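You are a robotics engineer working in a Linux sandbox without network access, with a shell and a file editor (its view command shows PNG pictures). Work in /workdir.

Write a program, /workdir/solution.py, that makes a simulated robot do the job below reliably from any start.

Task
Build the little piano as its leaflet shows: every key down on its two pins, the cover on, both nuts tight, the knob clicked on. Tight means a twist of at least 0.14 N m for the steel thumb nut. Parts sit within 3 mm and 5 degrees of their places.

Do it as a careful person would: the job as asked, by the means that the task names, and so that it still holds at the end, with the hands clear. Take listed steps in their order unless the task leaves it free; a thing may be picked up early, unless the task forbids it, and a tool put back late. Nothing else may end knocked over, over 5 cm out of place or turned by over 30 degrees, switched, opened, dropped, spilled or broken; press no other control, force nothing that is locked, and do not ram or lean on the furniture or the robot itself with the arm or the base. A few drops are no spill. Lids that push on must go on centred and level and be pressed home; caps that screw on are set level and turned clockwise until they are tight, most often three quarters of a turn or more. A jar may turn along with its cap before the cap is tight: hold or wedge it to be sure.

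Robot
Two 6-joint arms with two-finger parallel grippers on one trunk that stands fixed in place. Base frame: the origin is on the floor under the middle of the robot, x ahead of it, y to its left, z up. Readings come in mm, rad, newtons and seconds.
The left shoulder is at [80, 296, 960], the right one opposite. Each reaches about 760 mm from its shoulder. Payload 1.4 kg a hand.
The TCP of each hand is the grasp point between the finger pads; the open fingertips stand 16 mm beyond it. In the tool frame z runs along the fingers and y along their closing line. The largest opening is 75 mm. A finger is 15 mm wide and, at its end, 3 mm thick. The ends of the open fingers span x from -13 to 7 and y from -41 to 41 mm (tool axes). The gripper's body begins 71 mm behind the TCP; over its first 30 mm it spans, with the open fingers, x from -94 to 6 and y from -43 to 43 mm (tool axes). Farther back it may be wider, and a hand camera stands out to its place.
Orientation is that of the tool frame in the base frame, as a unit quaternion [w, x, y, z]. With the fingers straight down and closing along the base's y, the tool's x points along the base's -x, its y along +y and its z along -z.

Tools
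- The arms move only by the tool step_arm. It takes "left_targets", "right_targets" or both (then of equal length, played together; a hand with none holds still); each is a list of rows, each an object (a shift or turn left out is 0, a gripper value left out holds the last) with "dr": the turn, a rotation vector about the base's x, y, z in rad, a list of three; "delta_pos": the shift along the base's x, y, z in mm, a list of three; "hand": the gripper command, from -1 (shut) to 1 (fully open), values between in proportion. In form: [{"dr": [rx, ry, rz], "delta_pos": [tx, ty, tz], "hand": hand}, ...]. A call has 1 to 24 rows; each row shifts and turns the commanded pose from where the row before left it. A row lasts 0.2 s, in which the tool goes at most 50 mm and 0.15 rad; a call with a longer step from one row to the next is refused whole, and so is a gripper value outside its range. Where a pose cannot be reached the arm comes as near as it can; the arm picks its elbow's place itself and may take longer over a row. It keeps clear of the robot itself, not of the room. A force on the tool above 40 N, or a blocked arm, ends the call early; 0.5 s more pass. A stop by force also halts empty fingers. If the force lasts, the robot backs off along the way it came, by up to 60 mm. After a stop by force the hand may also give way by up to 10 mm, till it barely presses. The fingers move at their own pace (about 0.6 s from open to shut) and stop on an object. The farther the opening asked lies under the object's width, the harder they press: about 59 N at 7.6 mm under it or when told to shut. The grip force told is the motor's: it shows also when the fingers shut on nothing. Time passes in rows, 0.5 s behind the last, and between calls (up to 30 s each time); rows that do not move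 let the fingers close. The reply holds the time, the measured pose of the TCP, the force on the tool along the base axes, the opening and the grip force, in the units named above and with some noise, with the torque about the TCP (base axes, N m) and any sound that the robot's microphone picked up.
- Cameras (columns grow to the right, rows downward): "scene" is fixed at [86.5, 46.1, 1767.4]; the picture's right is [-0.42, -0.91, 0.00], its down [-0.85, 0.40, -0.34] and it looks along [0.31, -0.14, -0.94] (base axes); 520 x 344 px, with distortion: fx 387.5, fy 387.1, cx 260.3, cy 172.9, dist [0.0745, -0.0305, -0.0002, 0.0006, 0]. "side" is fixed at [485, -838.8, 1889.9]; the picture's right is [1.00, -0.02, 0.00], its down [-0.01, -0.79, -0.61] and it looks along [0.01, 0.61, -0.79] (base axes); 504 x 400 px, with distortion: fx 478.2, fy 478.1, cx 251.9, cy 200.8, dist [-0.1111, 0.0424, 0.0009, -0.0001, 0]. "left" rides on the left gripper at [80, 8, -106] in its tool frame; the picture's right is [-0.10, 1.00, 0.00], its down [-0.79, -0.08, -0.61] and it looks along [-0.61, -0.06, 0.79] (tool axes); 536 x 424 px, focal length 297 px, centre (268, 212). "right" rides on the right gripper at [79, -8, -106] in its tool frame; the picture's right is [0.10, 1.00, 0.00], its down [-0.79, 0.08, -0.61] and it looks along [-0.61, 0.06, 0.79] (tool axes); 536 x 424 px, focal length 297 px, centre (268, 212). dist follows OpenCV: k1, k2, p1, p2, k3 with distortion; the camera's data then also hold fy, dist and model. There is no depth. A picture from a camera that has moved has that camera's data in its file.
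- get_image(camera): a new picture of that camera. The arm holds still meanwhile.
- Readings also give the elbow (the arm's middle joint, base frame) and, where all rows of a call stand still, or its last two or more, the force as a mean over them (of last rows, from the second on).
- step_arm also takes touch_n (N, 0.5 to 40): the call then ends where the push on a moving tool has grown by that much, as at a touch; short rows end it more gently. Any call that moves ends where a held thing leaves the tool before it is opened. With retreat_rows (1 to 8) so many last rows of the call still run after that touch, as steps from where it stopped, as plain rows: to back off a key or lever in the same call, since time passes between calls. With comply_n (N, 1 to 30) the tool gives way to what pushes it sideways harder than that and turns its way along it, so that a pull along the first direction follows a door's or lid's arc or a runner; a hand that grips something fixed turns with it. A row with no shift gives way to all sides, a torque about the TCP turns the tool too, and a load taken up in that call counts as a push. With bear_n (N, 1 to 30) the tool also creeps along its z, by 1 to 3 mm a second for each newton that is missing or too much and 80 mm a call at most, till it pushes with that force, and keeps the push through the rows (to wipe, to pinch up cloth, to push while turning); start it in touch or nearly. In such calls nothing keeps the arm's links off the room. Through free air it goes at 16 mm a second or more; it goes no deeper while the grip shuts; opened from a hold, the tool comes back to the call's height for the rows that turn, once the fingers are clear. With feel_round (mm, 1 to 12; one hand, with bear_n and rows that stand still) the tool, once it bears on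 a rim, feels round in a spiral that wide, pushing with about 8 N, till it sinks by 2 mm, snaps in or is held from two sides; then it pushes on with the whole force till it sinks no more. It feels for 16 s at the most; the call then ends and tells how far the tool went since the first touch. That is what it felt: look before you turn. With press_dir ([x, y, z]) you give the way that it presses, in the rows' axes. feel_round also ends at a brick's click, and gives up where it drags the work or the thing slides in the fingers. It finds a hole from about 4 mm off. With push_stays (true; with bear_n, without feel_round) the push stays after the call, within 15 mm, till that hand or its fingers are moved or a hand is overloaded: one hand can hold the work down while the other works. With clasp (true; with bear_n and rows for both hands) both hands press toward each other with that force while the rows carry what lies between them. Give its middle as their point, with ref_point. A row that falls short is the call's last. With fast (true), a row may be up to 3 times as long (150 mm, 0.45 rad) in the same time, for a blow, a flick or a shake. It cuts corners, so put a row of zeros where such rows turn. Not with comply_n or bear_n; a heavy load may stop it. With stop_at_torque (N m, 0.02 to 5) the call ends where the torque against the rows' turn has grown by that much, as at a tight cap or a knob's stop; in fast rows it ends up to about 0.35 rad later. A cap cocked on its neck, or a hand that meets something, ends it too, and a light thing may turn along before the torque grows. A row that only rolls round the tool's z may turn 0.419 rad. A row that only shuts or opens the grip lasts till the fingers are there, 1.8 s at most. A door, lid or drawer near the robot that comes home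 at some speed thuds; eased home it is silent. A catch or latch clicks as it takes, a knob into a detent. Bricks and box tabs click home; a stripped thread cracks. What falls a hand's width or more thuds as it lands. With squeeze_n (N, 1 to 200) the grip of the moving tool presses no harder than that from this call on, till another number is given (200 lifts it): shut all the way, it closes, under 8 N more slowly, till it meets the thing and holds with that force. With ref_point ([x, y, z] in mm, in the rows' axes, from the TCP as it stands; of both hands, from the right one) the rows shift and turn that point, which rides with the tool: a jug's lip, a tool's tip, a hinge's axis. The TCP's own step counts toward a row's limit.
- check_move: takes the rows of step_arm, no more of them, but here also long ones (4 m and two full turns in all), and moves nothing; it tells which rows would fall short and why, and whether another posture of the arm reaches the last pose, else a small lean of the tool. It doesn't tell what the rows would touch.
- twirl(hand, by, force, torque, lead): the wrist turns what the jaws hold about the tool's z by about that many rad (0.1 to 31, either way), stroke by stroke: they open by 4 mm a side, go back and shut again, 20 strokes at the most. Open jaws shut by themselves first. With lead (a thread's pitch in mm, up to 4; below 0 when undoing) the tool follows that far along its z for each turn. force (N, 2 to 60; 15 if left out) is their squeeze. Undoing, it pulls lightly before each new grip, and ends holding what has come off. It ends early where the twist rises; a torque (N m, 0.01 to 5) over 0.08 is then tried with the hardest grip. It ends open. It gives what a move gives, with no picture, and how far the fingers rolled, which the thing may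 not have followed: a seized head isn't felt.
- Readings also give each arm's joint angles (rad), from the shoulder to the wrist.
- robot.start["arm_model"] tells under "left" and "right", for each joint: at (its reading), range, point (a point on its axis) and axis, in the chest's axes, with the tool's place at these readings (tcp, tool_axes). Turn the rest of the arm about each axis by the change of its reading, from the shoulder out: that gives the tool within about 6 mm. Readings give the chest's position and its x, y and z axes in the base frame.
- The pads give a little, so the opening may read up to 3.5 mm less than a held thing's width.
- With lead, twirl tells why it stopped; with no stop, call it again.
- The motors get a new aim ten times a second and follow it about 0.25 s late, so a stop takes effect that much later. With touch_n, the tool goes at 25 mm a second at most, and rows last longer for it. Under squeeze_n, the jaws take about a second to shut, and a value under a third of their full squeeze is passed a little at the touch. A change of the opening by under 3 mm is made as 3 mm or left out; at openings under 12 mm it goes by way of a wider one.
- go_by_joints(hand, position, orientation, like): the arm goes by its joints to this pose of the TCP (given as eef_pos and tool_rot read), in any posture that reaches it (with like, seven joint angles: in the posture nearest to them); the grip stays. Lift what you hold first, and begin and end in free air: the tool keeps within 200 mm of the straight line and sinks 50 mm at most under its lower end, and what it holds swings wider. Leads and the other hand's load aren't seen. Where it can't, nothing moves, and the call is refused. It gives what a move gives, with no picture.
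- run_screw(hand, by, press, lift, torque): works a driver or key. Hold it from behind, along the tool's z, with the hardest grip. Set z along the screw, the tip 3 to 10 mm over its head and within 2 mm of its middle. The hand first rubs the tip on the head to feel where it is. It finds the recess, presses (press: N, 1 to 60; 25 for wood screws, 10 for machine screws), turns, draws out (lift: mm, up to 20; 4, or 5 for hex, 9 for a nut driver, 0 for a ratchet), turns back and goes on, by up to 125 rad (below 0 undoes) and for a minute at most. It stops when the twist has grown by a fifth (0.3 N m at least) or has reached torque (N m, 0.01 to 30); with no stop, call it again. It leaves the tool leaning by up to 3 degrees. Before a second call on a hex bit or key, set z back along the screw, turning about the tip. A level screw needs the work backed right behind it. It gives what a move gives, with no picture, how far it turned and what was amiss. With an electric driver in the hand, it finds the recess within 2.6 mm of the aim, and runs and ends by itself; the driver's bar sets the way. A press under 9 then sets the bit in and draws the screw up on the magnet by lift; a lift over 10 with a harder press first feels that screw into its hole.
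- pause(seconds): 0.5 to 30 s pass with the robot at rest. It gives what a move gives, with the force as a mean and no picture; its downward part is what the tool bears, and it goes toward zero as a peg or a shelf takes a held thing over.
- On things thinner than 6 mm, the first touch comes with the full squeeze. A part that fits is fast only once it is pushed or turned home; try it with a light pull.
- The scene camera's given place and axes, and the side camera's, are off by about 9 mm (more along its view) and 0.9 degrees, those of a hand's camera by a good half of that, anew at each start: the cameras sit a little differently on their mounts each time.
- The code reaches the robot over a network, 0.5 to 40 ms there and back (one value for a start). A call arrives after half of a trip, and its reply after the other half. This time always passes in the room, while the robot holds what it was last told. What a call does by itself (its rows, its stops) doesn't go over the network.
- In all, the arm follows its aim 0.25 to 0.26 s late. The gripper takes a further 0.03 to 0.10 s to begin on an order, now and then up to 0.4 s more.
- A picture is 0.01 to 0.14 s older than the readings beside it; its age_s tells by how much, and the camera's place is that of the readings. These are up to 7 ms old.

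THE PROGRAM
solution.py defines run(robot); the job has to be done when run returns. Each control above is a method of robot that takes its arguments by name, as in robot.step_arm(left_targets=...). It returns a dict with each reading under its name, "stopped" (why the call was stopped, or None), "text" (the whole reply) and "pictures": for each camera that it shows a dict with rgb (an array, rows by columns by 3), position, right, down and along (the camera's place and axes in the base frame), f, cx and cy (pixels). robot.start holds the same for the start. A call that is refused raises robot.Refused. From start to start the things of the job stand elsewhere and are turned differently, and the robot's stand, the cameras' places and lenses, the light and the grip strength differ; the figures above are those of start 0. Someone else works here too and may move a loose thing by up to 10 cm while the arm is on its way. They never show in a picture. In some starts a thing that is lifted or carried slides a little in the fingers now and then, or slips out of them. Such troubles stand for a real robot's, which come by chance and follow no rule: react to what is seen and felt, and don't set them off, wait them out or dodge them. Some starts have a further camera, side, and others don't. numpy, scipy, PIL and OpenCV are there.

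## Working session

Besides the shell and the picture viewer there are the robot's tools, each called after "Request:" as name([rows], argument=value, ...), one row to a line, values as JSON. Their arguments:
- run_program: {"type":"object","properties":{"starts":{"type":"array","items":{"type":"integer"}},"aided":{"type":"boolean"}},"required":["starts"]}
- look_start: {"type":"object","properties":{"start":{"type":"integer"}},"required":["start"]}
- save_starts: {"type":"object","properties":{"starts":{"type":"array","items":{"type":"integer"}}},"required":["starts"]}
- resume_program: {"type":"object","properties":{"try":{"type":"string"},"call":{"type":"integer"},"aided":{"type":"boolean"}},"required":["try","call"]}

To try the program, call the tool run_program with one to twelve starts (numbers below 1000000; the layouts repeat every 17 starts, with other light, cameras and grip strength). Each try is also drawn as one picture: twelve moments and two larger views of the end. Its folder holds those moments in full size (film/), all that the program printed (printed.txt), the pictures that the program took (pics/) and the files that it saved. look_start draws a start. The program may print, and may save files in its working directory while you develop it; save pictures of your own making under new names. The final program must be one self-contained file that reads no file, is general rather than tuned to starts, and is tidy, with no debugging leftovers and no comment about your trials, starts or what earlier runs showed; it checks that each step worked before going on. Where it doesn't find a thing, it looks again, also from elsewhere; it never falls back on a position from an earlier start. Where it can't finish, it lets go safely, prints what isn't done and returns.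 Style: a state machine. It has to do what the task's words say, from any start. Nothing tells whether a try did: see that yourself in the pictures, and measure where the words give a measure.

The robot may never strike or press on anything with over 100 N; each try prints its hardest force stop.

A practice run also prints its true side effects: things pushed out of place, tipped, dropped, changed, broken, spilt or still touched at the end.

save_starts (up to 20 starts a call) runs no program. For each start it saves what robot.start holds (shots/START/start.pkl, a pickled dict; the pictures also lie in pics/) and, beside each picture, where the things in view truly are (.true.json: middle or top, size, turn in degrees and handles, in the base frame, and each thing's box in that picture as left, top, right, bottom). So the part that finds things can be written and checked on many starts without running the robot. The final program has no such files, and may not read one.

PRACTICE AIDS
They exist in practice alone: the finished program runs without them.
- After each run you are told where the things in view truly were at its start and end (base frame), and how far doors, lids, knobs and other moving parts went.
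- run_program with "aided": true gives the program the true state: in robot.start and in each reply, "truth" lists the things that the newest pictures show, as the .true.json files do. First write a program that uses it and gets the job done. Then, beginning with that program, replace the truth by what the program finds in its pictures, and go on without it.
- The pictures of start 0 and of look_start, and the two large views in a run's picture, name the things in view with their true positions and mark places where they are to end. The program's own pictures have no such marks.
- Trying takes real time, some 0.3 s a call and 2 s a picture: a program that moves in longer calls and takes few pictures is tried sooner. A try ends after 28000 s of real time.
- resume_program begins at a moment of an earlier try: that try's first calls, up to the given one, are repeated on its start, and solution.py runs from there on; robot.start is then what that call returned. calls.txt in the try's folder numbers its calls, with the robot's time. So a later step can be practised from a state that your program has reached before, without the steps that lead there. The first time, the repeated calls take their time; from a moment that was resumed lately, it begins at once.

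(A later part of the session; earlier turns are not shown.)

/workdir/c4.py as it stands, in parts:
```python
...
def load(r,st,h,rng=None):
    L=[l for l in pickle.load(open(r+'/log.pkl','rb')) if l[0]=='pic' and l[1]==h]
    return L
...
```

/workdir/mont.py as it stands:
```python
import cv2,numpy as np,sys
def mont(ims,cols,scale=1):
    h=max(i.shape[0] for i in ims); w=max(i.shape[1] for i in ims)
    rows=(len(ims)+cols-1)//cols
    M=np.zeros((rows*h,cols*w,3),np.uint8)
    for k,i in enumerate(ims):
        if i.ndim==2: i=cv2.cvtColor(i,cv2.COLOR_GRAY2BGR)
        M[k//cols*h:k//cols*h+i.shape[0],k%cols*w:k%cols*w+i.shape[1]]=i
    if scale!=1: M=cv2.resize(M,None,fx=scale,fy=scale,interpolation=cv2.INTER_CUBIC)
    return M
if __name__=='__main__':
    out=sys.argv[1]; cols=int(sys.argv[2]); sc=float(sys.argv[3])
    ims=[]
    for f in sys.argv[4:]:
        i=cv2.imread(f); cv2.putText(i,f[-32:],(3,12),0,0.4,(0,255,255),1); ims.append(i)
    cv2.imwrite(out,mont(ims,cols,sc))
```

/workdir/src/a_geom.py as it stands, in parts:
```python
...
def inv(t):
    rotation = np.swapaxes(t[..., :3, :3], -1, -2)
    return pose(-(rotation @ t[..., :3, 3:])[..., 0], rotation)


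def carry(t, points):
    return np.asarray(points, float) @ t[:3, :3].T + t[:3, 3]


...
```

View /workdir/v/a.png

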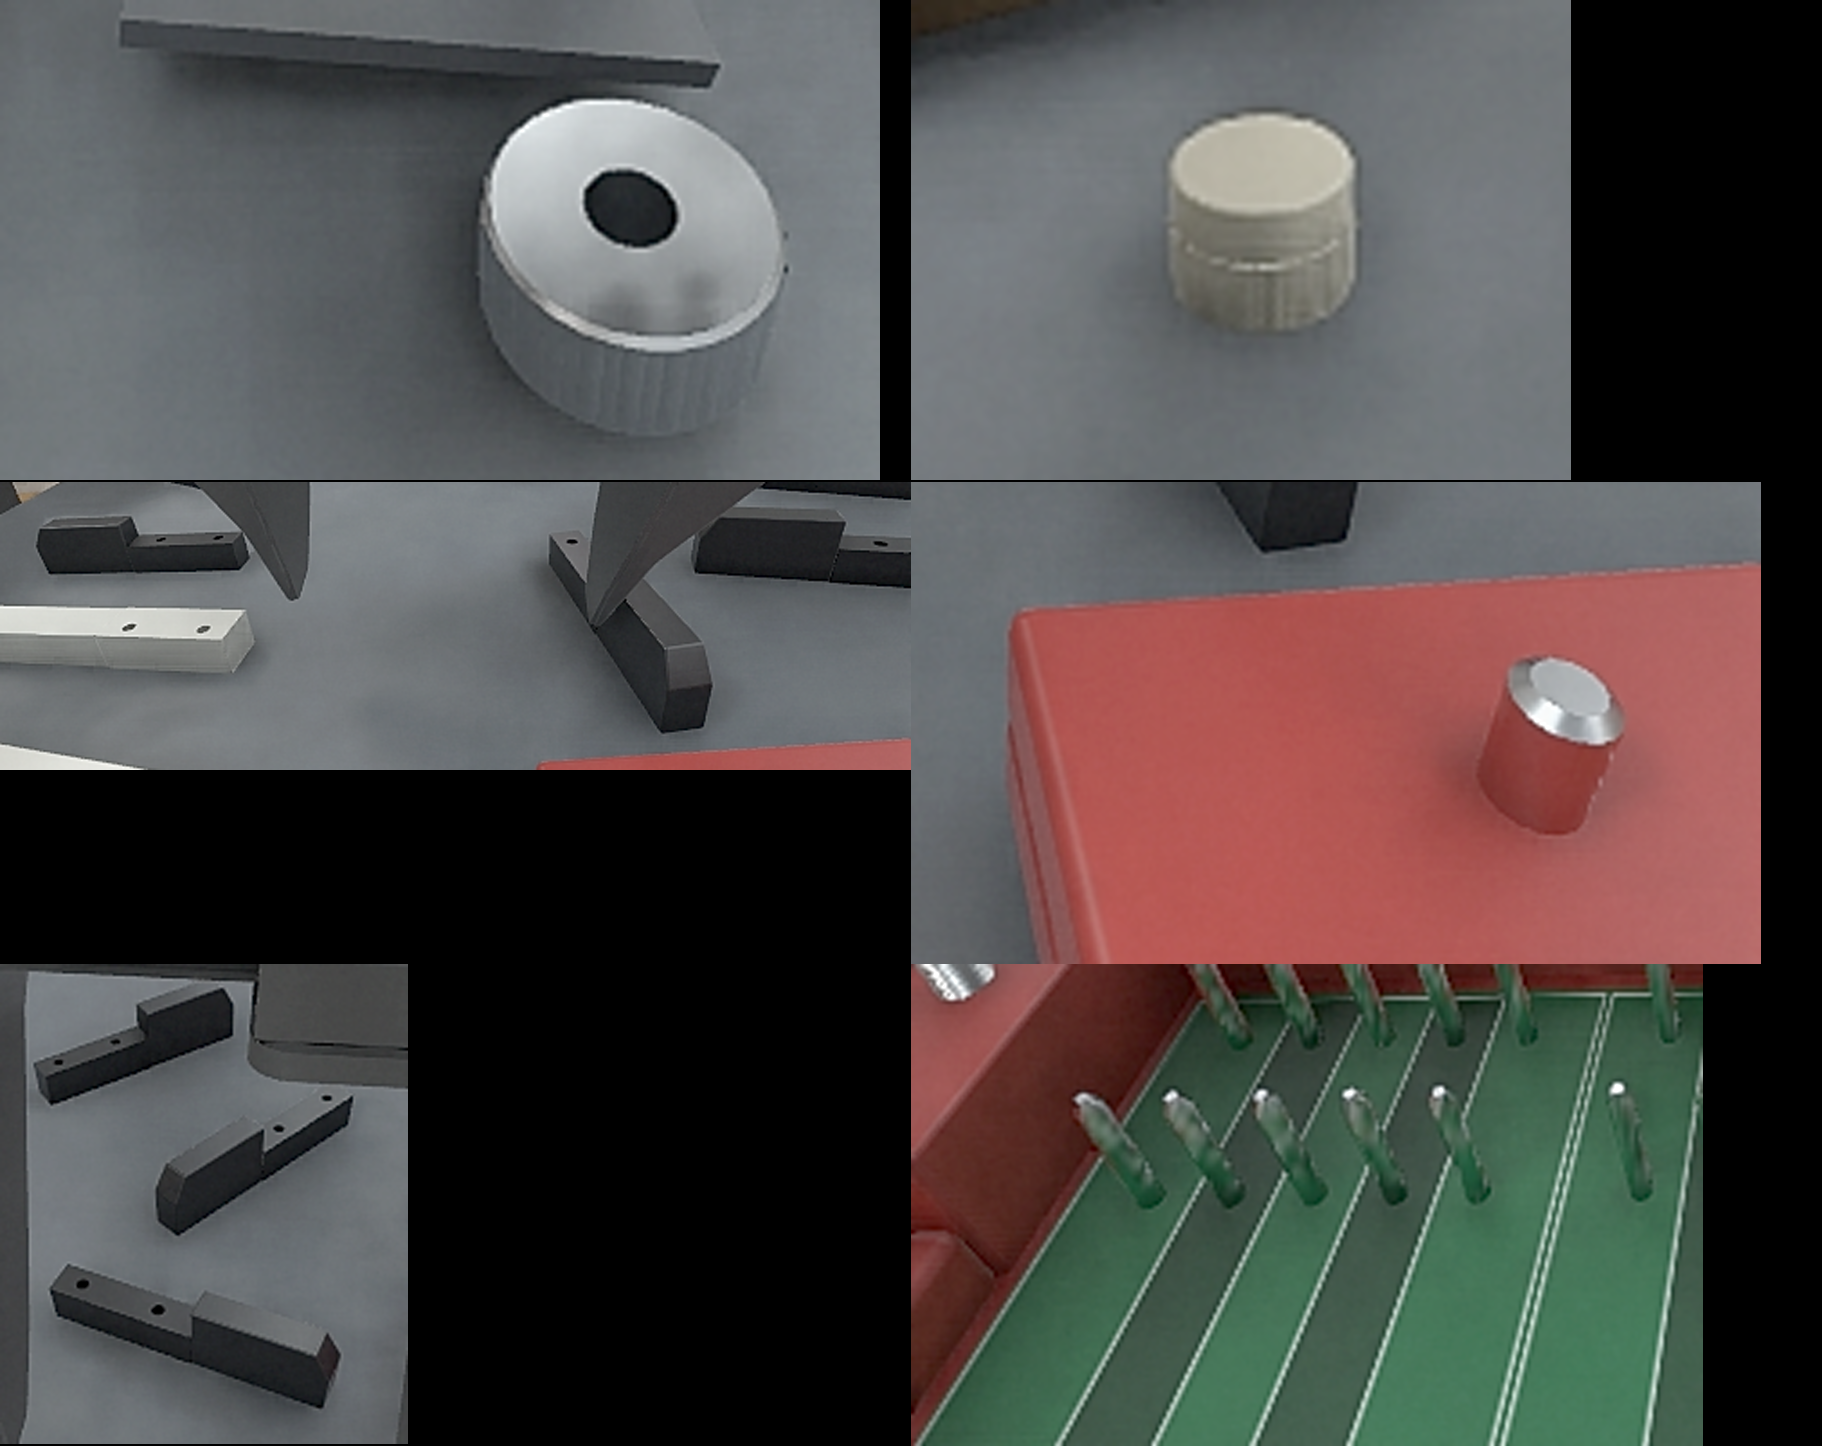

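View /workdir/start0/pics/000_scene.png

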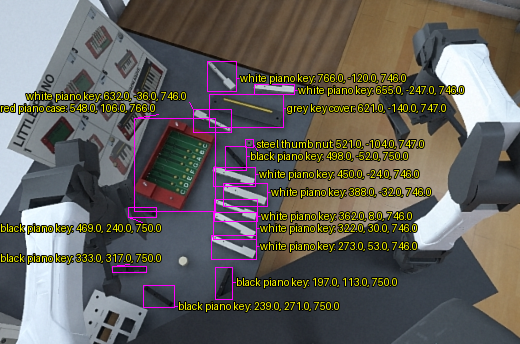

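```bash
cd /workdir && cat lay.py; ls v | head -50; python - <<'E'
import json
for s in (0,16):
    t=json.load(open(f'shots/{s}/pics/000_scene.true.json')) if True else 0
    print(str(t)[:1500])
E
ls shots/0 shots/0/pics
```

```text
import json,glob,pickle,numpy as np
import cv2
from mont import mont
ims=[]
for s in range(17):
    th={}
    for c in ['scene','side','left','right']:
        for t in json.load(open(f'shots/{s}/pics/000_{c}.true.json'))['things']:
            th[(t['name'],tuple(t['centre']))]=t
    st=pickle.load(open(f'shots/{s}/start.pkl','rb'))
    print(s,st['chest position'],st['left_eef_pos'],st['right_eef_pos'],st['pictures']['scene']['position'],st['pictures']['side']['position'],st['pictures']['left']['f'],st['pictures']['right']['f'])
    im=np.full((520,520,3),255,np.uint8)
    P=lambda x,y:(int(260-y*0.45),int(470-x*0.45))
    for y in (296,-296):
        cv2.circle(im,P(60,y),4,(0,0,0),-1); cv2.circle(im,P(60,y),int(620*.45),(200,200,200),1)
    names={}
    for t in th.values():
        names[t['name']]=names.get(t['name'],0)+1
        if 'key' not in t['name'] or 'cover' in t['name']: print('   ',t['name'],t['centre'],t['size'],t['yaw'],t['foot_top_z'])
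        a=np.radians(t['yaw']);R=np.array([[np.cos(a),-np.sin(a)],[np.sin(a),np.cos(a)]])
        pts=[P(*(np.array(t['centre'][:2])+R@(np.array(t['size'][:2])/2*k))) for k in ([1,1],[1,-1],[-1,-1],[-1,1])]
        cv2.polylines(im,[np.array(pts)],True,(0,0,255) if 'case' in t['name'] else (0,0,0) if 'black' in t['name'] else (255,0,0),1)
        cv2.line(im,pts[1],pts[2],(0,180,0),2)
    print('   ',names)
    cv2.putText(im,str(s),(5,20),0,0.7,(0,0,0),2)
    ims.append(im)
cv2.imwrite('v/a.png',mont(ims,5,0.75))
a.png
b.png
c.png
{'time_s': 0.0, 'things': [{'name': 'red piano case', 'centre': [548.0, 106.0, 766.0], 'size': [230.0, 134.0, 53.0], 'yaw': -46.0, 'tilt': 0, 'foot_top_z': [740.0, 793.0], 'box': [134, 118, 215, 211]}, {'name': 'white piano key', 'centre': [655.0, -247.0, 746.0], 'size': [20.0, 120.0, 12.0], 'yaw': -32.0, 'tilt': 0, 'foot_top_z': [740.0, 752.0], 'box': [254, 84, 294, 94]}, {'name': 'white piano key', 'centre': [362.0, 8.0, 746.0], 'size': [20.0, 120.0, 12.0], 'yaw': -46.0, 'tilt': 0, 'foot_top_z': [740.0, 752.0], 'box': [214, 199, 257, 221]}, {'name': 'white piano key', 'centre': [450.0, -24.0, 746.0], 'size': [20.0, 120.0, 12.0], 'yaw': -43.0, 'tilt': 0, 'foot_top_z': [740.0, 752.0], 'box': [213, 167, 255, 186]}, {'name': 'white piano key', 'centre': [273.0, 53.0, 746.0], 'size': [20.0, 120.0, 12.0], 'yaw': -48.0, 'tilt': 0, 'foot_top_z': [740.0, 752.0], 'box': [211, 235, 256, 259]}, {'name': 'white piano key', 'centre': [632.0, -36.0, 746.0], 'size': [20.0, 120.0, 12.0], 'yaw': 126.0, 'tilt': 0, 'foot_top_z': [740.0, 752.0], 'box': [193, 109, 231, 132]}, {'name': 'white piano key', 'centre': [766.0, -120.0, 746.0], 'size': [20.0, 120.0, 12.0], 'yaw': -74.0, 'tilt': 0, 'foot_top_z': [740.0, 752.0], 'box': [207, 61, 236, 91]}, {'name': 'white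 piano key', 'centre': [322.0, 30.0, 746.0], 'size': [20.0, 120.0, 12.0], 'yaw': -52.0, 'tilt': 0, 'foot_top_z': [740.0, 752.0], 'box': [213, 212, 256, 239]}, {'name': 'white piano key', 'centre': [388.0, -32.0, 746.0], 'size': [20.0, 120
{'time_s': 0.0, 'things': [{'name': 'red piano case', 'centre': [480.0, -371.0, 766.0], 'size': [230.0, 134.0, 53.0], 'yaw': -88.0, 'tilt': 0, 'foot_top_z': [740.0, 793.0], 'box': [211, 221, 295, 276]}, {'name': 'white piano key', 'centre': [373.0, -670.0, 746.0], 'size': [20.0, 120.0, 12.0], 'yaw': 91.0, 'tilt': 0, 'foot_top_z': [740.0, 752.0], 'box': [146, 201, 154, 242]}, {'name': 'white piano key', 'centre': [279.0, -303.0, 746.0], 'size': [20.0, 120.0, 12.0], 'yaw': -82.0, 'tilt': 0, 'foot_top_z': [740.0, 752.0], 'box': [264, 174, 276, 201]}, {'name': 'white piano key', 'centre': [215.0, -651.0, 746.0], 'size': [20.0, 120.0, 12.0], 'yaw': 100.0, 'tilt': 0, 'foot_top_z': [740.0, 752.0], 'box': [151, 151, 163, 190]}, {'name': 'white piano key', 'centre': [274.0, -190.0, 746.0], 'size': [20.0, 120.0, 12.0], 'yaw': -98.0, 'tilt': 0, 'foot_top_z': [740.0, 752.0], 'box': [303, 159, 310, 197]}, {'name': 'white piano key', 'centre': [250.0, -421.0, 746.0], 'size': [20.0, 120.0, 12.0], 'yaw': -90.0, 'tilt': 0, 'foot_top_z': [740.0, 752.0], 'box': [227, 157, 234, 195]}, {'name': 'white piano key', 'centre': [250.0, -525.0, 746.0], 'size': [20.0, 120.0, 12.0], 'yaw': -90.0, 'tilt': 0, 'foot_top_z': [740.0, 752.0], 'box': [193, 159, 201, 198]}, {'name': 'white piano key', 'centre': [289.0, -246.0, 746.0], 'size': [20.0, 120.0, 12.0], 'yaw': 77.0, 'tilt': 0, 'foot_top_z': [740.0, 752.0], 'box': [283, 164, 295, 203]}, {'name': 'white piano key', 'centre': [319.0, -367.0, 746.0], 'size
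shots/0:
pics
start.pkl

shots/0/pics:
000_left.json
000_left.png
000_left.true.json
000_right.json
000_right.png
000_right.true.json
000_scene.json
000_scene.png
000_scene.true.json
000_side.json
000_side.png
000_side.true.json
```

```bash
cd /workdir && cat > lay2.py <<'E'
import pickle,sys,cv2,numpy as np,json
from mont import mont
def sproj(p,X):
    Y=(X-np.array(p['position']))@np.array([p['right'],p['down'],p['along']]).T
    K=np.array([[p['f'],0,p['cx']],[0,p.get('fy',p['f']),p['cy']],[0,0,1]])
    return cv2.projectPoints(Y,np.zeros(3),np.zeros(3),K,np.array(p.get('dist',[0]*5),float))[0][:,0]
def ortho(p,sc=0.62):
    X,Y=np.meshgrid(np.arange(950,50,-1/sc),np.arange(560,-800,-1/sc),indexing='ij')
    uv=sproj(p,np.c_[X.ravel(),Y.ravel(),np.full(X.size,746.)]).astype(np.float32)
    im=cv2.remap(p['rgb'][...,::-1],uv[:,0].reshape(X.shape),uv[:,1].reshape(X.shape),cv2.INTER_CUBIC)
    im=(255*(im/255)**0.75).astype(np.uint8)
    P=lambda x,y:(int((560-y)*sc),int((950-x)*sc))
    for y in(300,-300):
        for r in(490,620): cv2.circle(im,P(60,y),int(r*sc),(0,255,255) if r==490 else (0,140,255),1)
    return im
if __name__=='__main__':
    ims=[]
    for s in map(int,sys.argv[1:]):
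        st=pickle.load(open(f'shots/{s}/start.pkl','rb'))
        im=ortho(st['pictures']['scene']);cv2.putText(im,str(s),(5,25),0,0.9,(0,0,255),2);ims.append(im)
    cv2.imwrite('v/a.png',mont(ims,2))
E
python lay2.py 0 1 2 3 4 5 && cp v/a.png v/l0.png && python lay2.py 6 7 8 9 10 11 && cp v/a.png v/l1.png && python lay2.py 12 13 14 15 16 && cp v/a.png v/l2.png
```

```text
(no output)
```

View /workdir/v/l0.png

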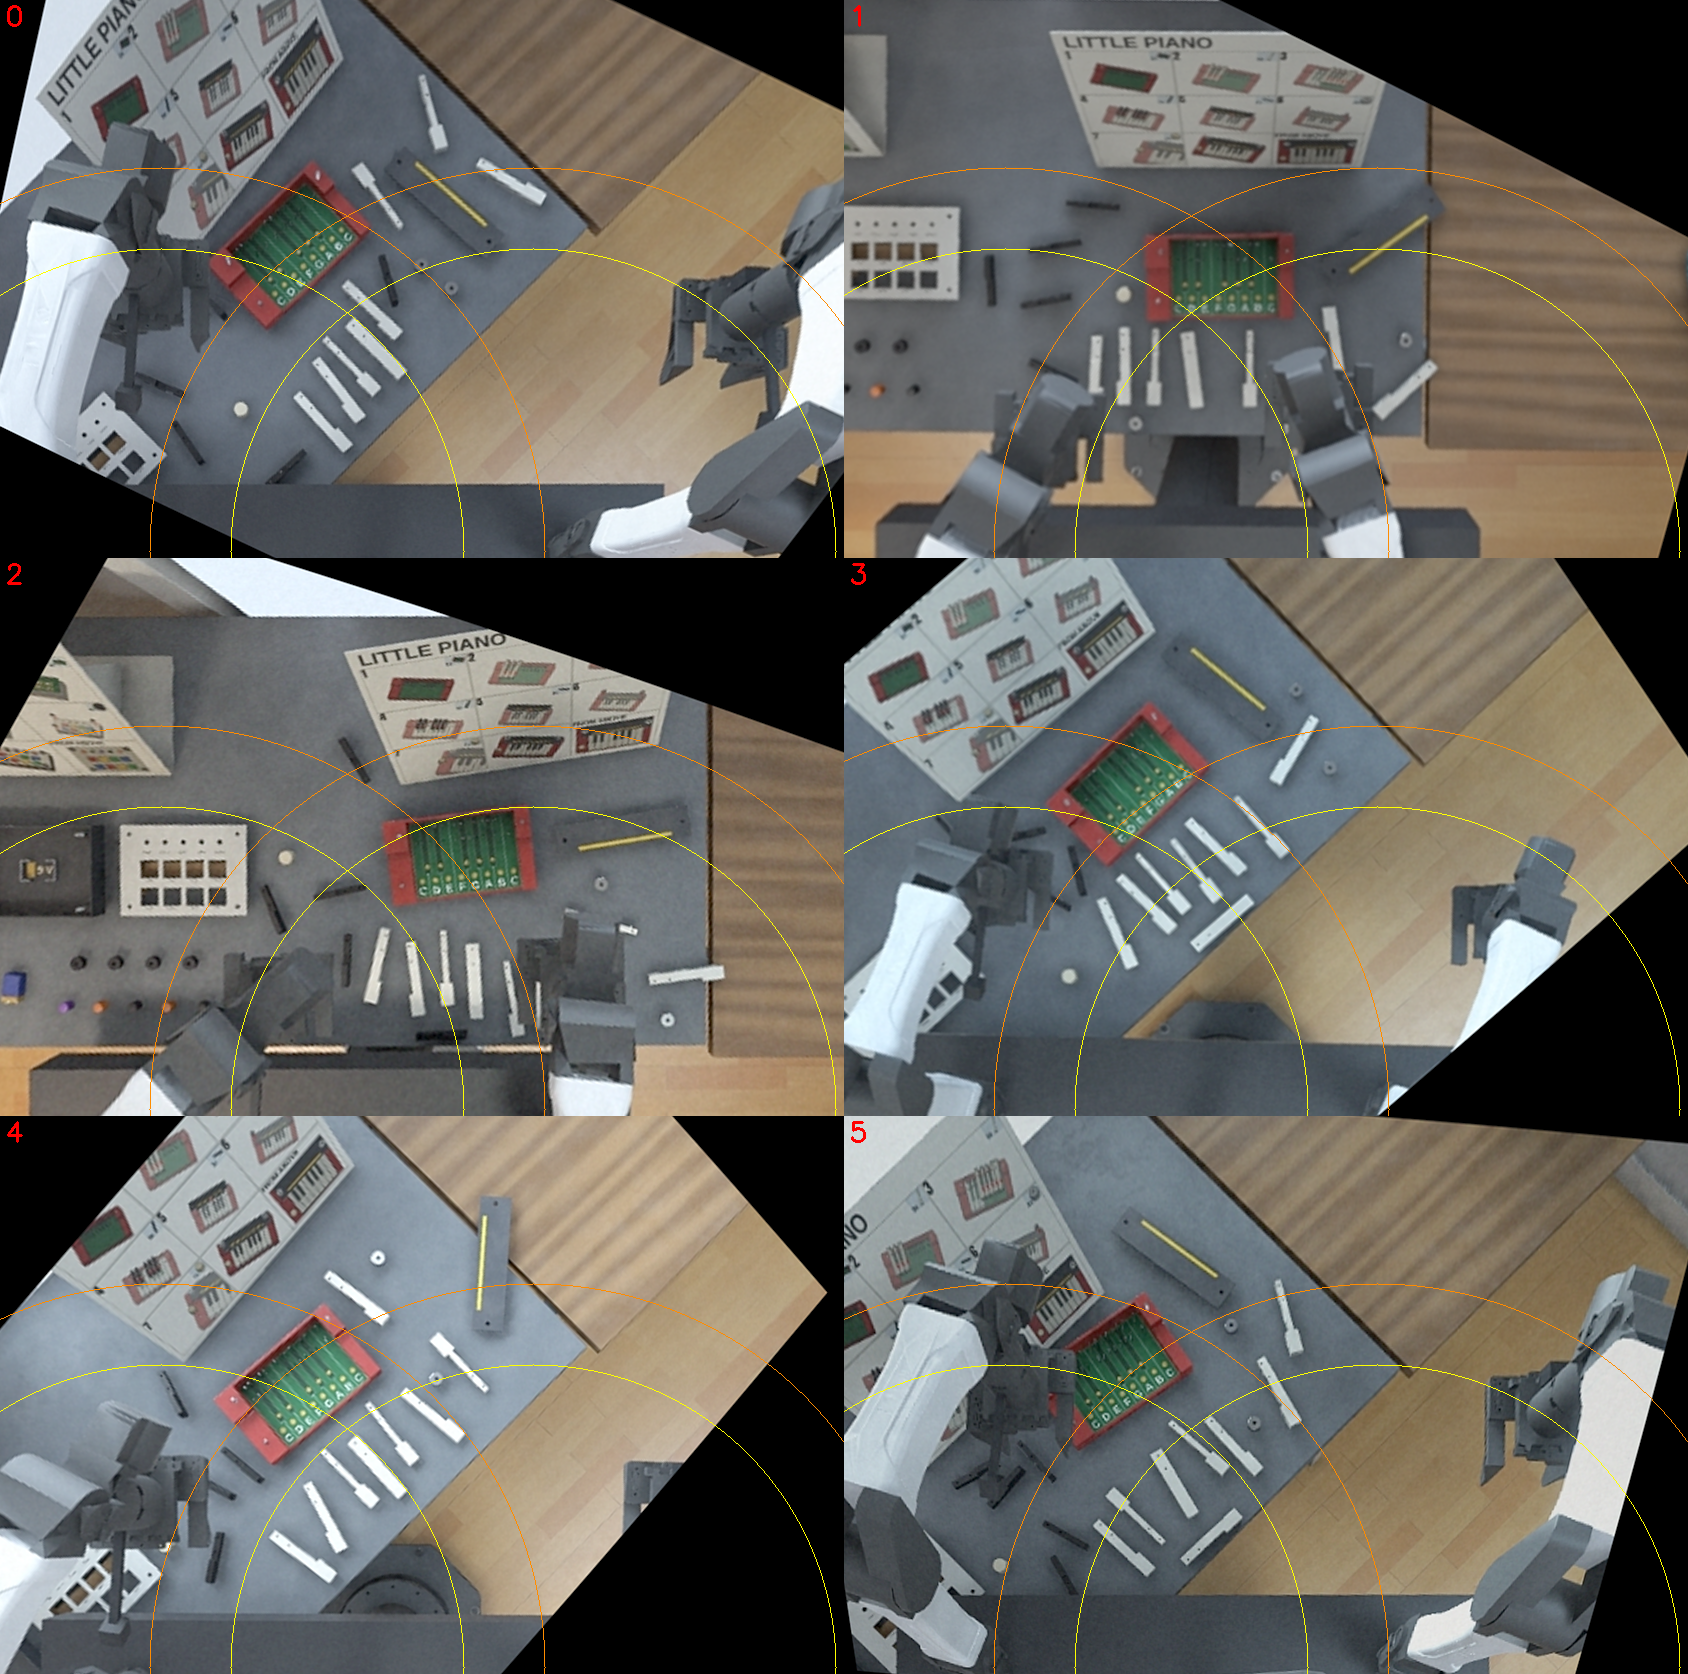

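View /workdir/v/l1.png

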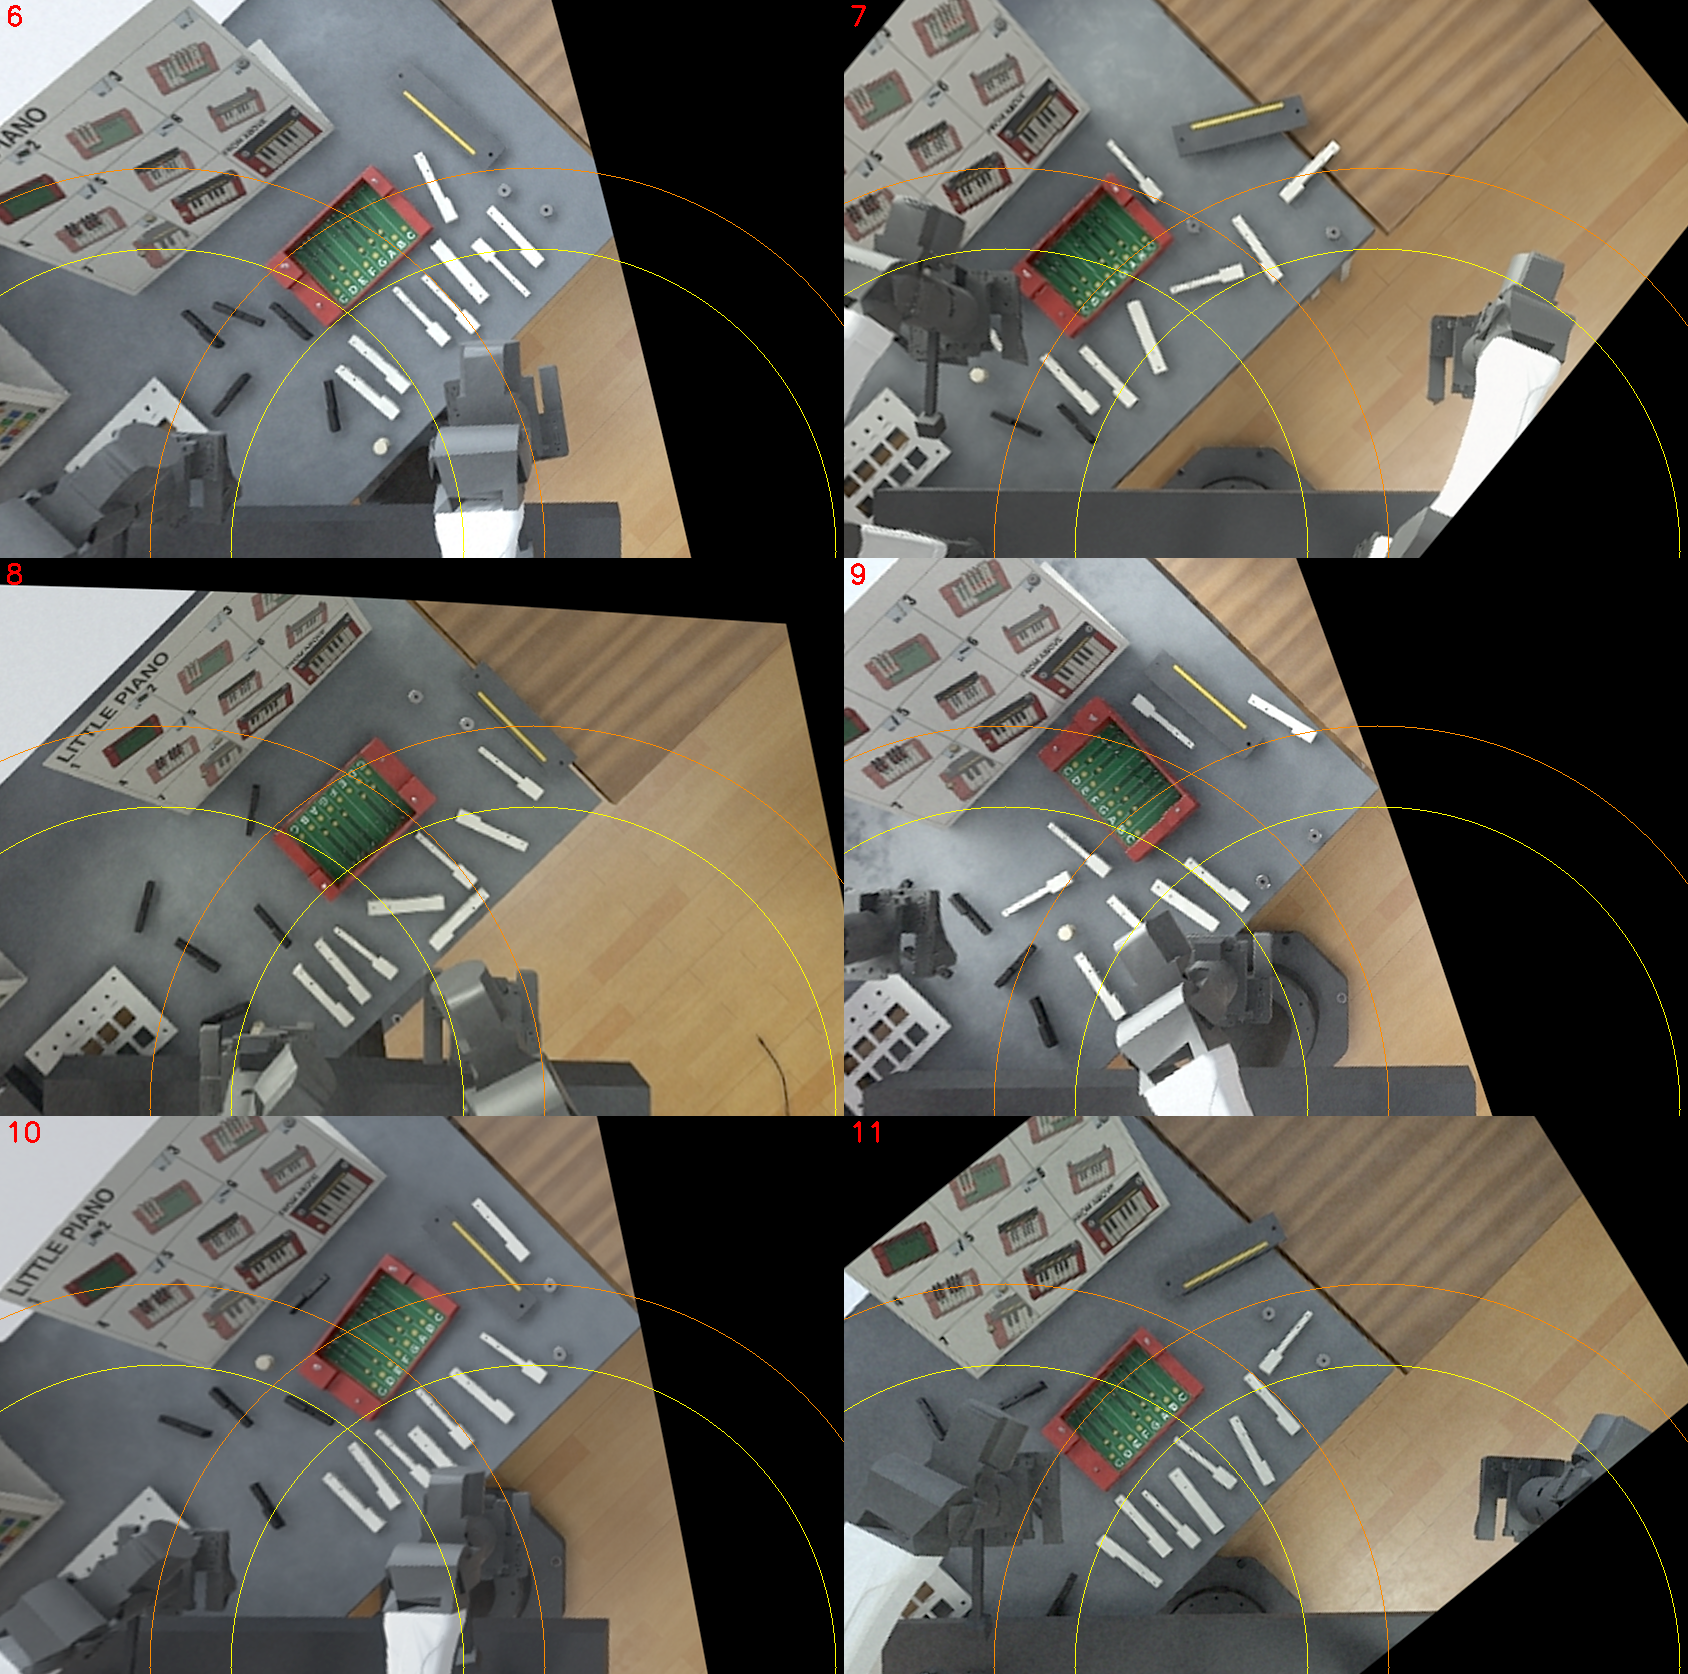

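View /workdir/v/l2.png

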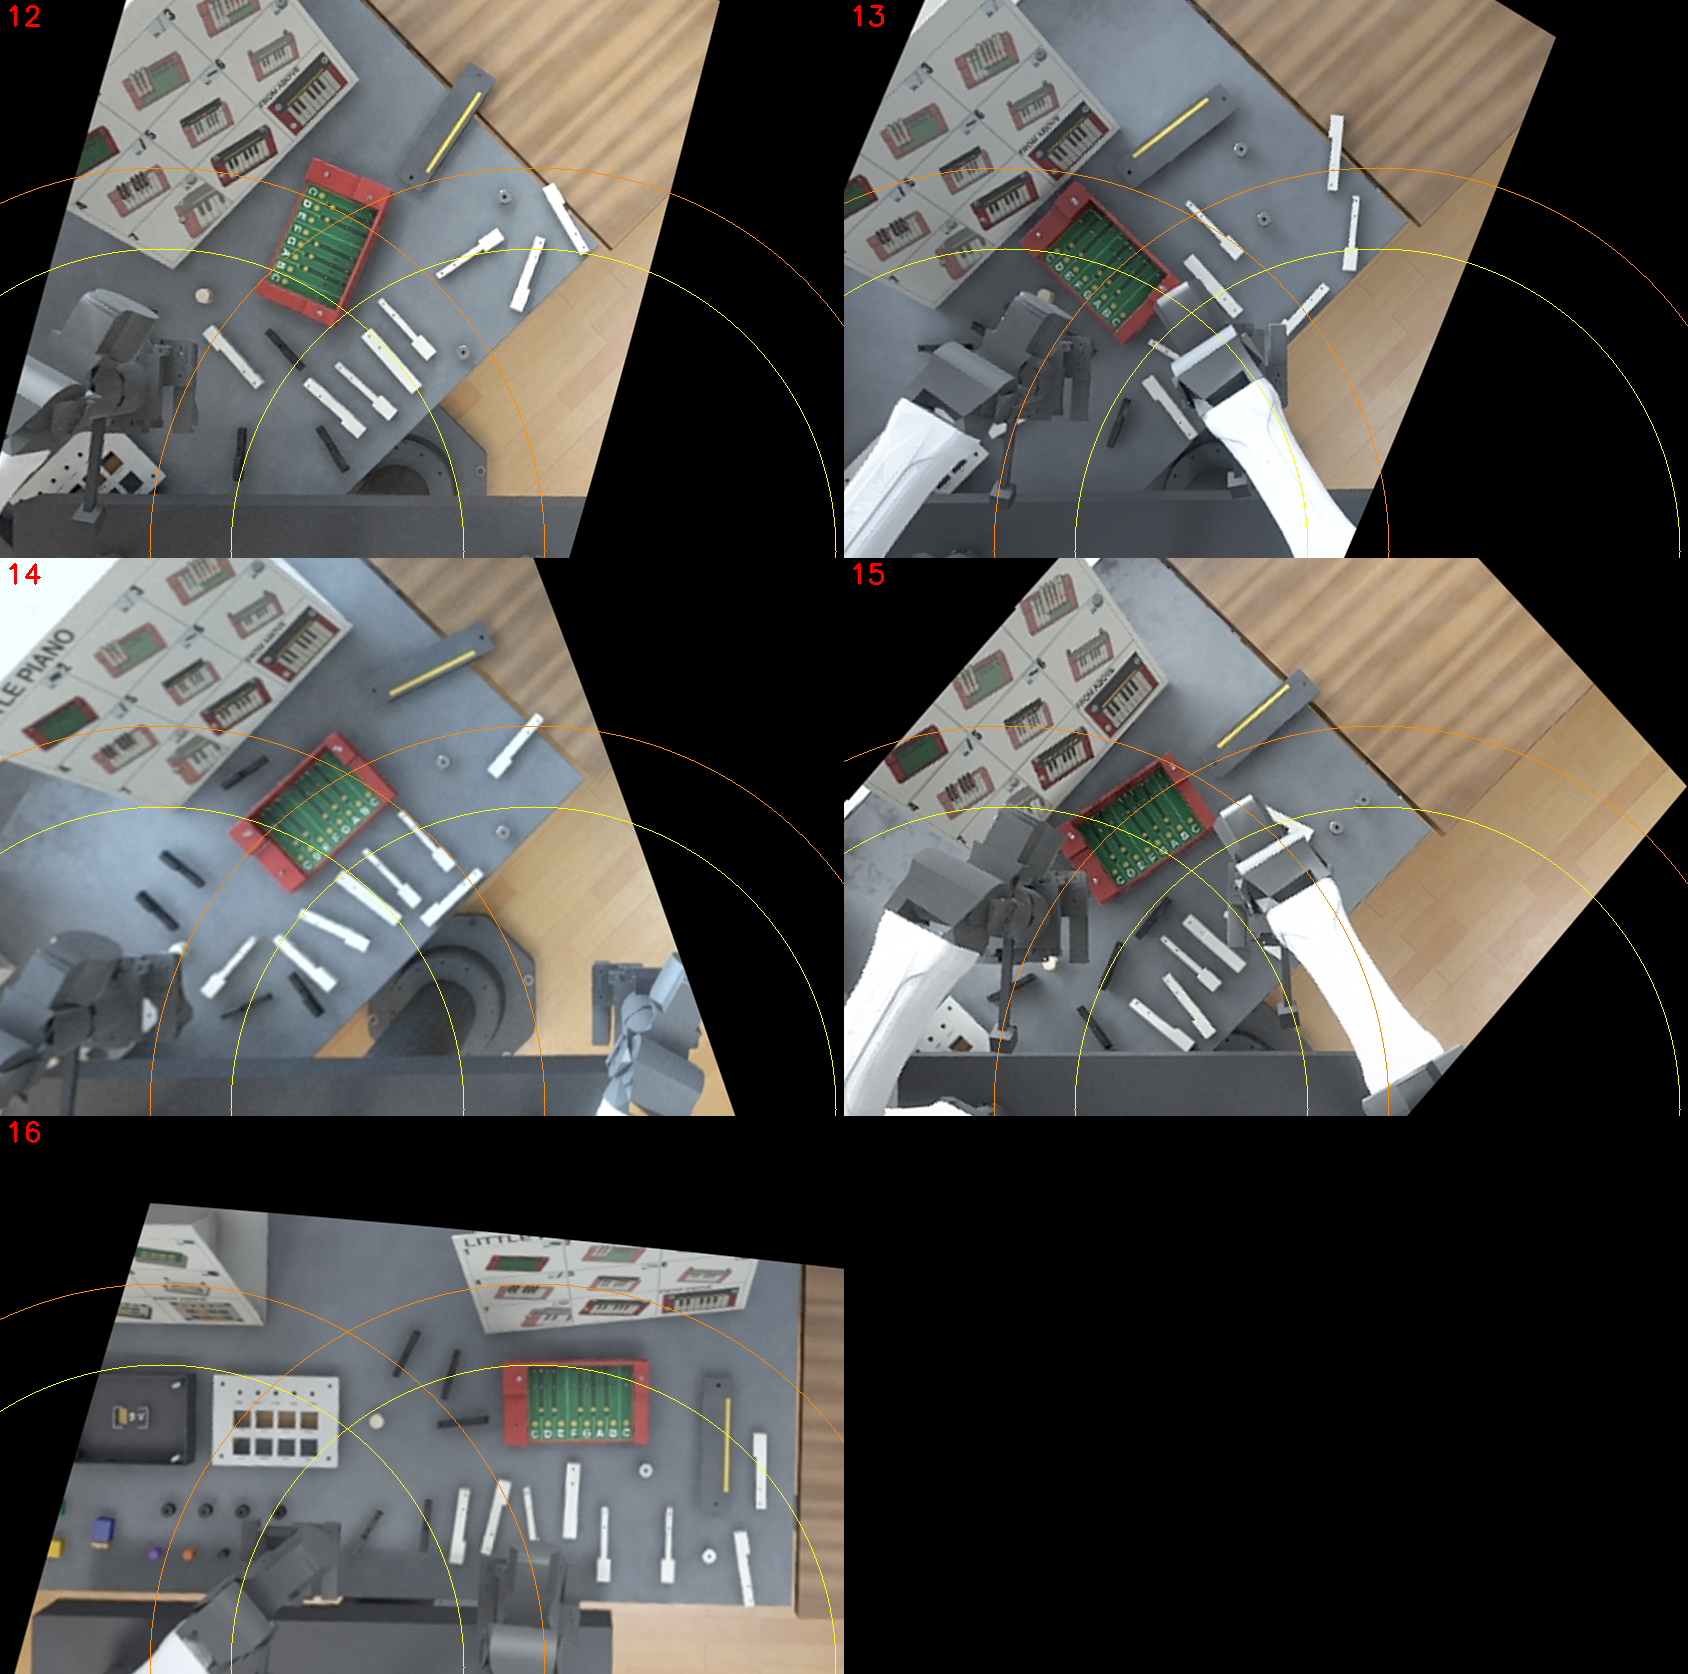

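```bash
cd /workdir && cat > s2.py <<'E'
from c1 import *
import json
from mont import mont
V=pickle.load(open('V16.pkl','rb'))
th={}
for c in ['scene','side','left','right']:
    for t in json.load(open(f'shots/16/pics/000_{c}.true.json'))['things']: th[(t['name'],tuple(t['centre']))]=t
TH=list(th.values())
if __name__=='__main__':
  for t in TH:
    X=np.array(t['centre']);l=[]
    for k,(im,C) in enumerate(V):
        Y=carry(inv(C),X);u=Y[:2]/Y[2]*297+[268,212]
        if Y[2]>0 and 30<u[0]<506 and 20<u[1]<300: l.append((int(np.linalg.norm(Y)),k))
    print(t['name'],t['centre'],t['yaw'],t['size'],[x for x in sorted(l) if not 18<x[1]<52][:7])
E
python s2.py; cat g2.py | head -40; python -c "
import pickle;print(pickle.load(open('casepar.pkl','rb')))"
```

```text
red piano case [480.0, -371.0, 766.0] -88.0 [230.0, 134.0, 53.0] [(135, 4), (140, 3), (145, 10), (163, 2), (178, 9), (180, 6), (183, 15)]
white piano key [373.0, -670.0, 746.0] 91.0 [20.0, 120.0, 12.0] [(220, 54), (405, 10), (492, 11)]
white piano key [279.0, -303.0, 746.0] -82.0 [20.0, 120.0, 12.0] [(120, 62), (155, 60), (159, 61), (169, 59), (338, 8)]
white piano key [215.0, -651.0, 746.0] 100.0 [20.0, 120.0, 12.0] [(467, 10), (541, 11)]
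white piano key [274.0, -190.0, 746.0] -98.0 [20.0, 120.0, 12.0] [(169, 62), (176, 60), (220, 64), (358, 7), (421, 8)]
white piano key [250.0, -421.0, 746.0] -90.0 [20.0, 120.0, 12.0] [(147, 58), (153, 59)]
white piano key [250.0, -525.0, 746.0] -90.0 [20.0, 120.0, 12.0] [(90, 57), (126, 56), (424, 11)]
white piano key [289.0, -246.0, 746.0] 77.0 [20.0, 120.0, 12.0] [(142, 62), (159, 60), (183, 61), (203, 59), (316, 7), (371, 8)]
white piano key [319.0, -367.0, 746.0] -92.0 [20.0, 120.0, 12.0] [(163, 59), (169, 61), (188, 58), (188, 60), (274, 8)]
black piano key [519.0, -168.0, 750.0] -105.0 [10.0, 83.0, 21.0] [(188, 65), (211, 64), (282, 6), (289, 7), (303, 13), (305, 12), (349, 0)]
black piano key [442.0, -189.0, 750.0] 8.0 [10.0, 83.0, 21.0] [(134, 65), (168, 64), (185, 63), (260, 6), (274, 62), (279, 7), (320, 0)]
black piano key [551.0, -96.0, 750.0] 64.0 [10.0, 83.0, 21.0] [(355, 7), (440, 8)]
black piano key [257.0, -35.0, 750.0] -122.0 [10.0, 83.0, 21.0] [(478, 7), (556, 8)]
black piano key [272.0, -132.0, 750.0] -94.0 [10.0, 83.0, 21.0] [(213, 62), (260, 64), (397, 7), (467, 8)]
grey key cover [415.0, -600.0, 747.0] 0.0 [214.0, 50.0, 14.0] [(148, 52), (151, 54), (159, 53), (172, 55), (307, 9), (332, 10), (416, 11)]
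steel thumb nut [235.0, -591.0, 747.0] 52.0 [21.0, 21.0, 15.0] [(70, 57), (108, 56), (482, 11)]
from g1 import *
# board frame: origin between white pads, z=0 on board
def model(g,pitch=21.):
    return np.array([[(i-3.5)*pitch,0,0] for i in range(8)]+[[(i-3)*pitch,g,0] for i in (0,1,3,4,5)])
def proj(X,R,t,f,c=(268,212)):
    Y=(X-t)@R; return Y[:,:2]/Y[:,2:]*f+c
Rb=Rz(np.radians(-88+3.9)); tb=np.array([480,-371,752.])+Rz(np.radians(-88))@[23,-7.3,0]
obs=[]
for k,l in enumerate(L[:52]):
    p=l[2];d=pads(p['rgb'])
    if len(d)<6: print(k,len(d));continue
    R,t=cam(p);R=Rb.T@R;t=Rb.T@(t-tb)
    rays=np.c_[(d[:,0]-268)/p['f'],(d[:,1]-212)/p['f'],np.ones(len(d))]@R.T
    W=(t+rays*((0-t[2])/rays[:,2])[:,None])[:,:2]
    M=model(23.5)[:,:2];best=None
    for i in range(len(W)):
      for j in range(13):
        for a in np.radians(np.arange(-8,9,2)):
          for s in (0.85,0.9,0.95,1,1.05):
            V=(W-W[i])@Rz(a)[:2,:2].T*s+M[j]; D=np.linalg.norm(V[:,None]-M[None],axis=2)
            sc=np.minimum(D.min(1),5).sum()+0.05*np.linalg.norm(W[i]-M[j])
            if best is None or sc<best[0]: best=(sc,D.argmin(1),D.min(1)<5)
    obs.append((k,d[best[2],:2],best[1][best[2]],R,t))
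def res(x):
    r=[];M=model(x[0]);M[8:,0]+=x[2:7]
    for n,(k,d,ids,R,t) in enumerate(obs):
        v=x[7+6*n:13+6*n]
        r.append((proj(M[ids],Rot.from_rotvec(v[:3]).as_matrix()@R,t+v[3:],x[1],(267.5,211.5))-d).ravel())
    return np.concatenate(r)
s=least_squares(res,np.r_[23.5,297.2,np.zeros(5+6*len(obs))],loss='soft_l1',f_scale=0.3)
print(s.x[:7],np.median(np.abs(s.fun)))
P={}
for n,(k,d,ids,R,t) in enumerate(obs):
    v=s.x[7+6*n:13+6*n];P[k]=(Rot.from_rotvec(v[:3]).as_matrix()@R,t+v[3:]); print(k,len(d),np.degrees(v[:3]),v[3:]) if k<18 else 0
pickle.dump(P,open('P16.pkl','wb'))
def ortho(k,z=0,x0=-130,x1=120,y0=-45,y1=115,sc=6):
    X,Y=np.meshgrid(np.arange(x0,x1,1/sc),np.arange(y1,y0,-1/sc))
    uv=proj(np.c_[X.ravel(),Y.ravel(),np.full(X.size,z)],*P[k],s.x[1],(267.5,211.5)).astype(np.float32)
    im=cv2.remap(L[k][2]['rgb'][...,::-1],uv[:,0].reshape(X.shape),uv[:,1].reshape(X.shape),cv2.INTER_CUBIC)
    for x in range(x0,x1,10): cv2.line(im,((x-x0)*sc,0),((x-x0)*sc,12),(0,255,255)); cv2.putText(im,str(x),((x-x0)*sc-8,24),0,0.35,(0,255,255))
{'xl': np.float64(-121.66651706769159), 'xli': np.float64(-85.46709597565616), 'xlt': np.float64(-85.29542872301835), 'xri': np.float64(85.71050104907727), 'xrt': np.float64(85.30752467268381), 'xr': np.float64(107.60459340542705), 'yf': np.float64(-30.872727766504262), 'yt': np.float64(52.541191286400284), 'yb': np.float64(102.07908358060578), 'yw': np.float64(97.41900817039367), 'zc': np.float64(11.2016417358818), 'zt': np.float64(23.58367834237365), 'zw': np.float64(23.612165384207643), 'z0': np.float64(-10.709250217208753), 'zb': np.float64(-1.3362243661214137), 's1': np.float64(-95.30404309068828), 's2': np.float64(96.65149850079425), 'sy': np.float64(78.05608768155557), 'sr': np.float64(2.047054283342328), 'srt':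 np.float64(2.0201962218462635), 'sz': np.float64(37.79699374229948), 'kx': np.float64(-104.02352201239106), 'ky': np.float64(-0.7839924983350911), 'kr': np.float64(2.835284019794915), 'krt': np.float64(2.7838119419252365), 'kz': np.float64(20.625381948844165)}
```

```bash
cd /workdir && cat > s3.py <<'E'
from c1 import *
from mont import mont
V=pickle.load(open('V16.pkl','rb'))
f=lambda k:(255*(cv2.rotate(V[k][0][...,::-1],cv2.ROTATE_180)/255)**0.8).astype(np.uint8)
cv2.imwrite('v/a.png',mont([f(k) for k in(52,53,54,55,56,57,60,62,3)],3,1.15))
E
python s3.py
```

```text
(no output)
```

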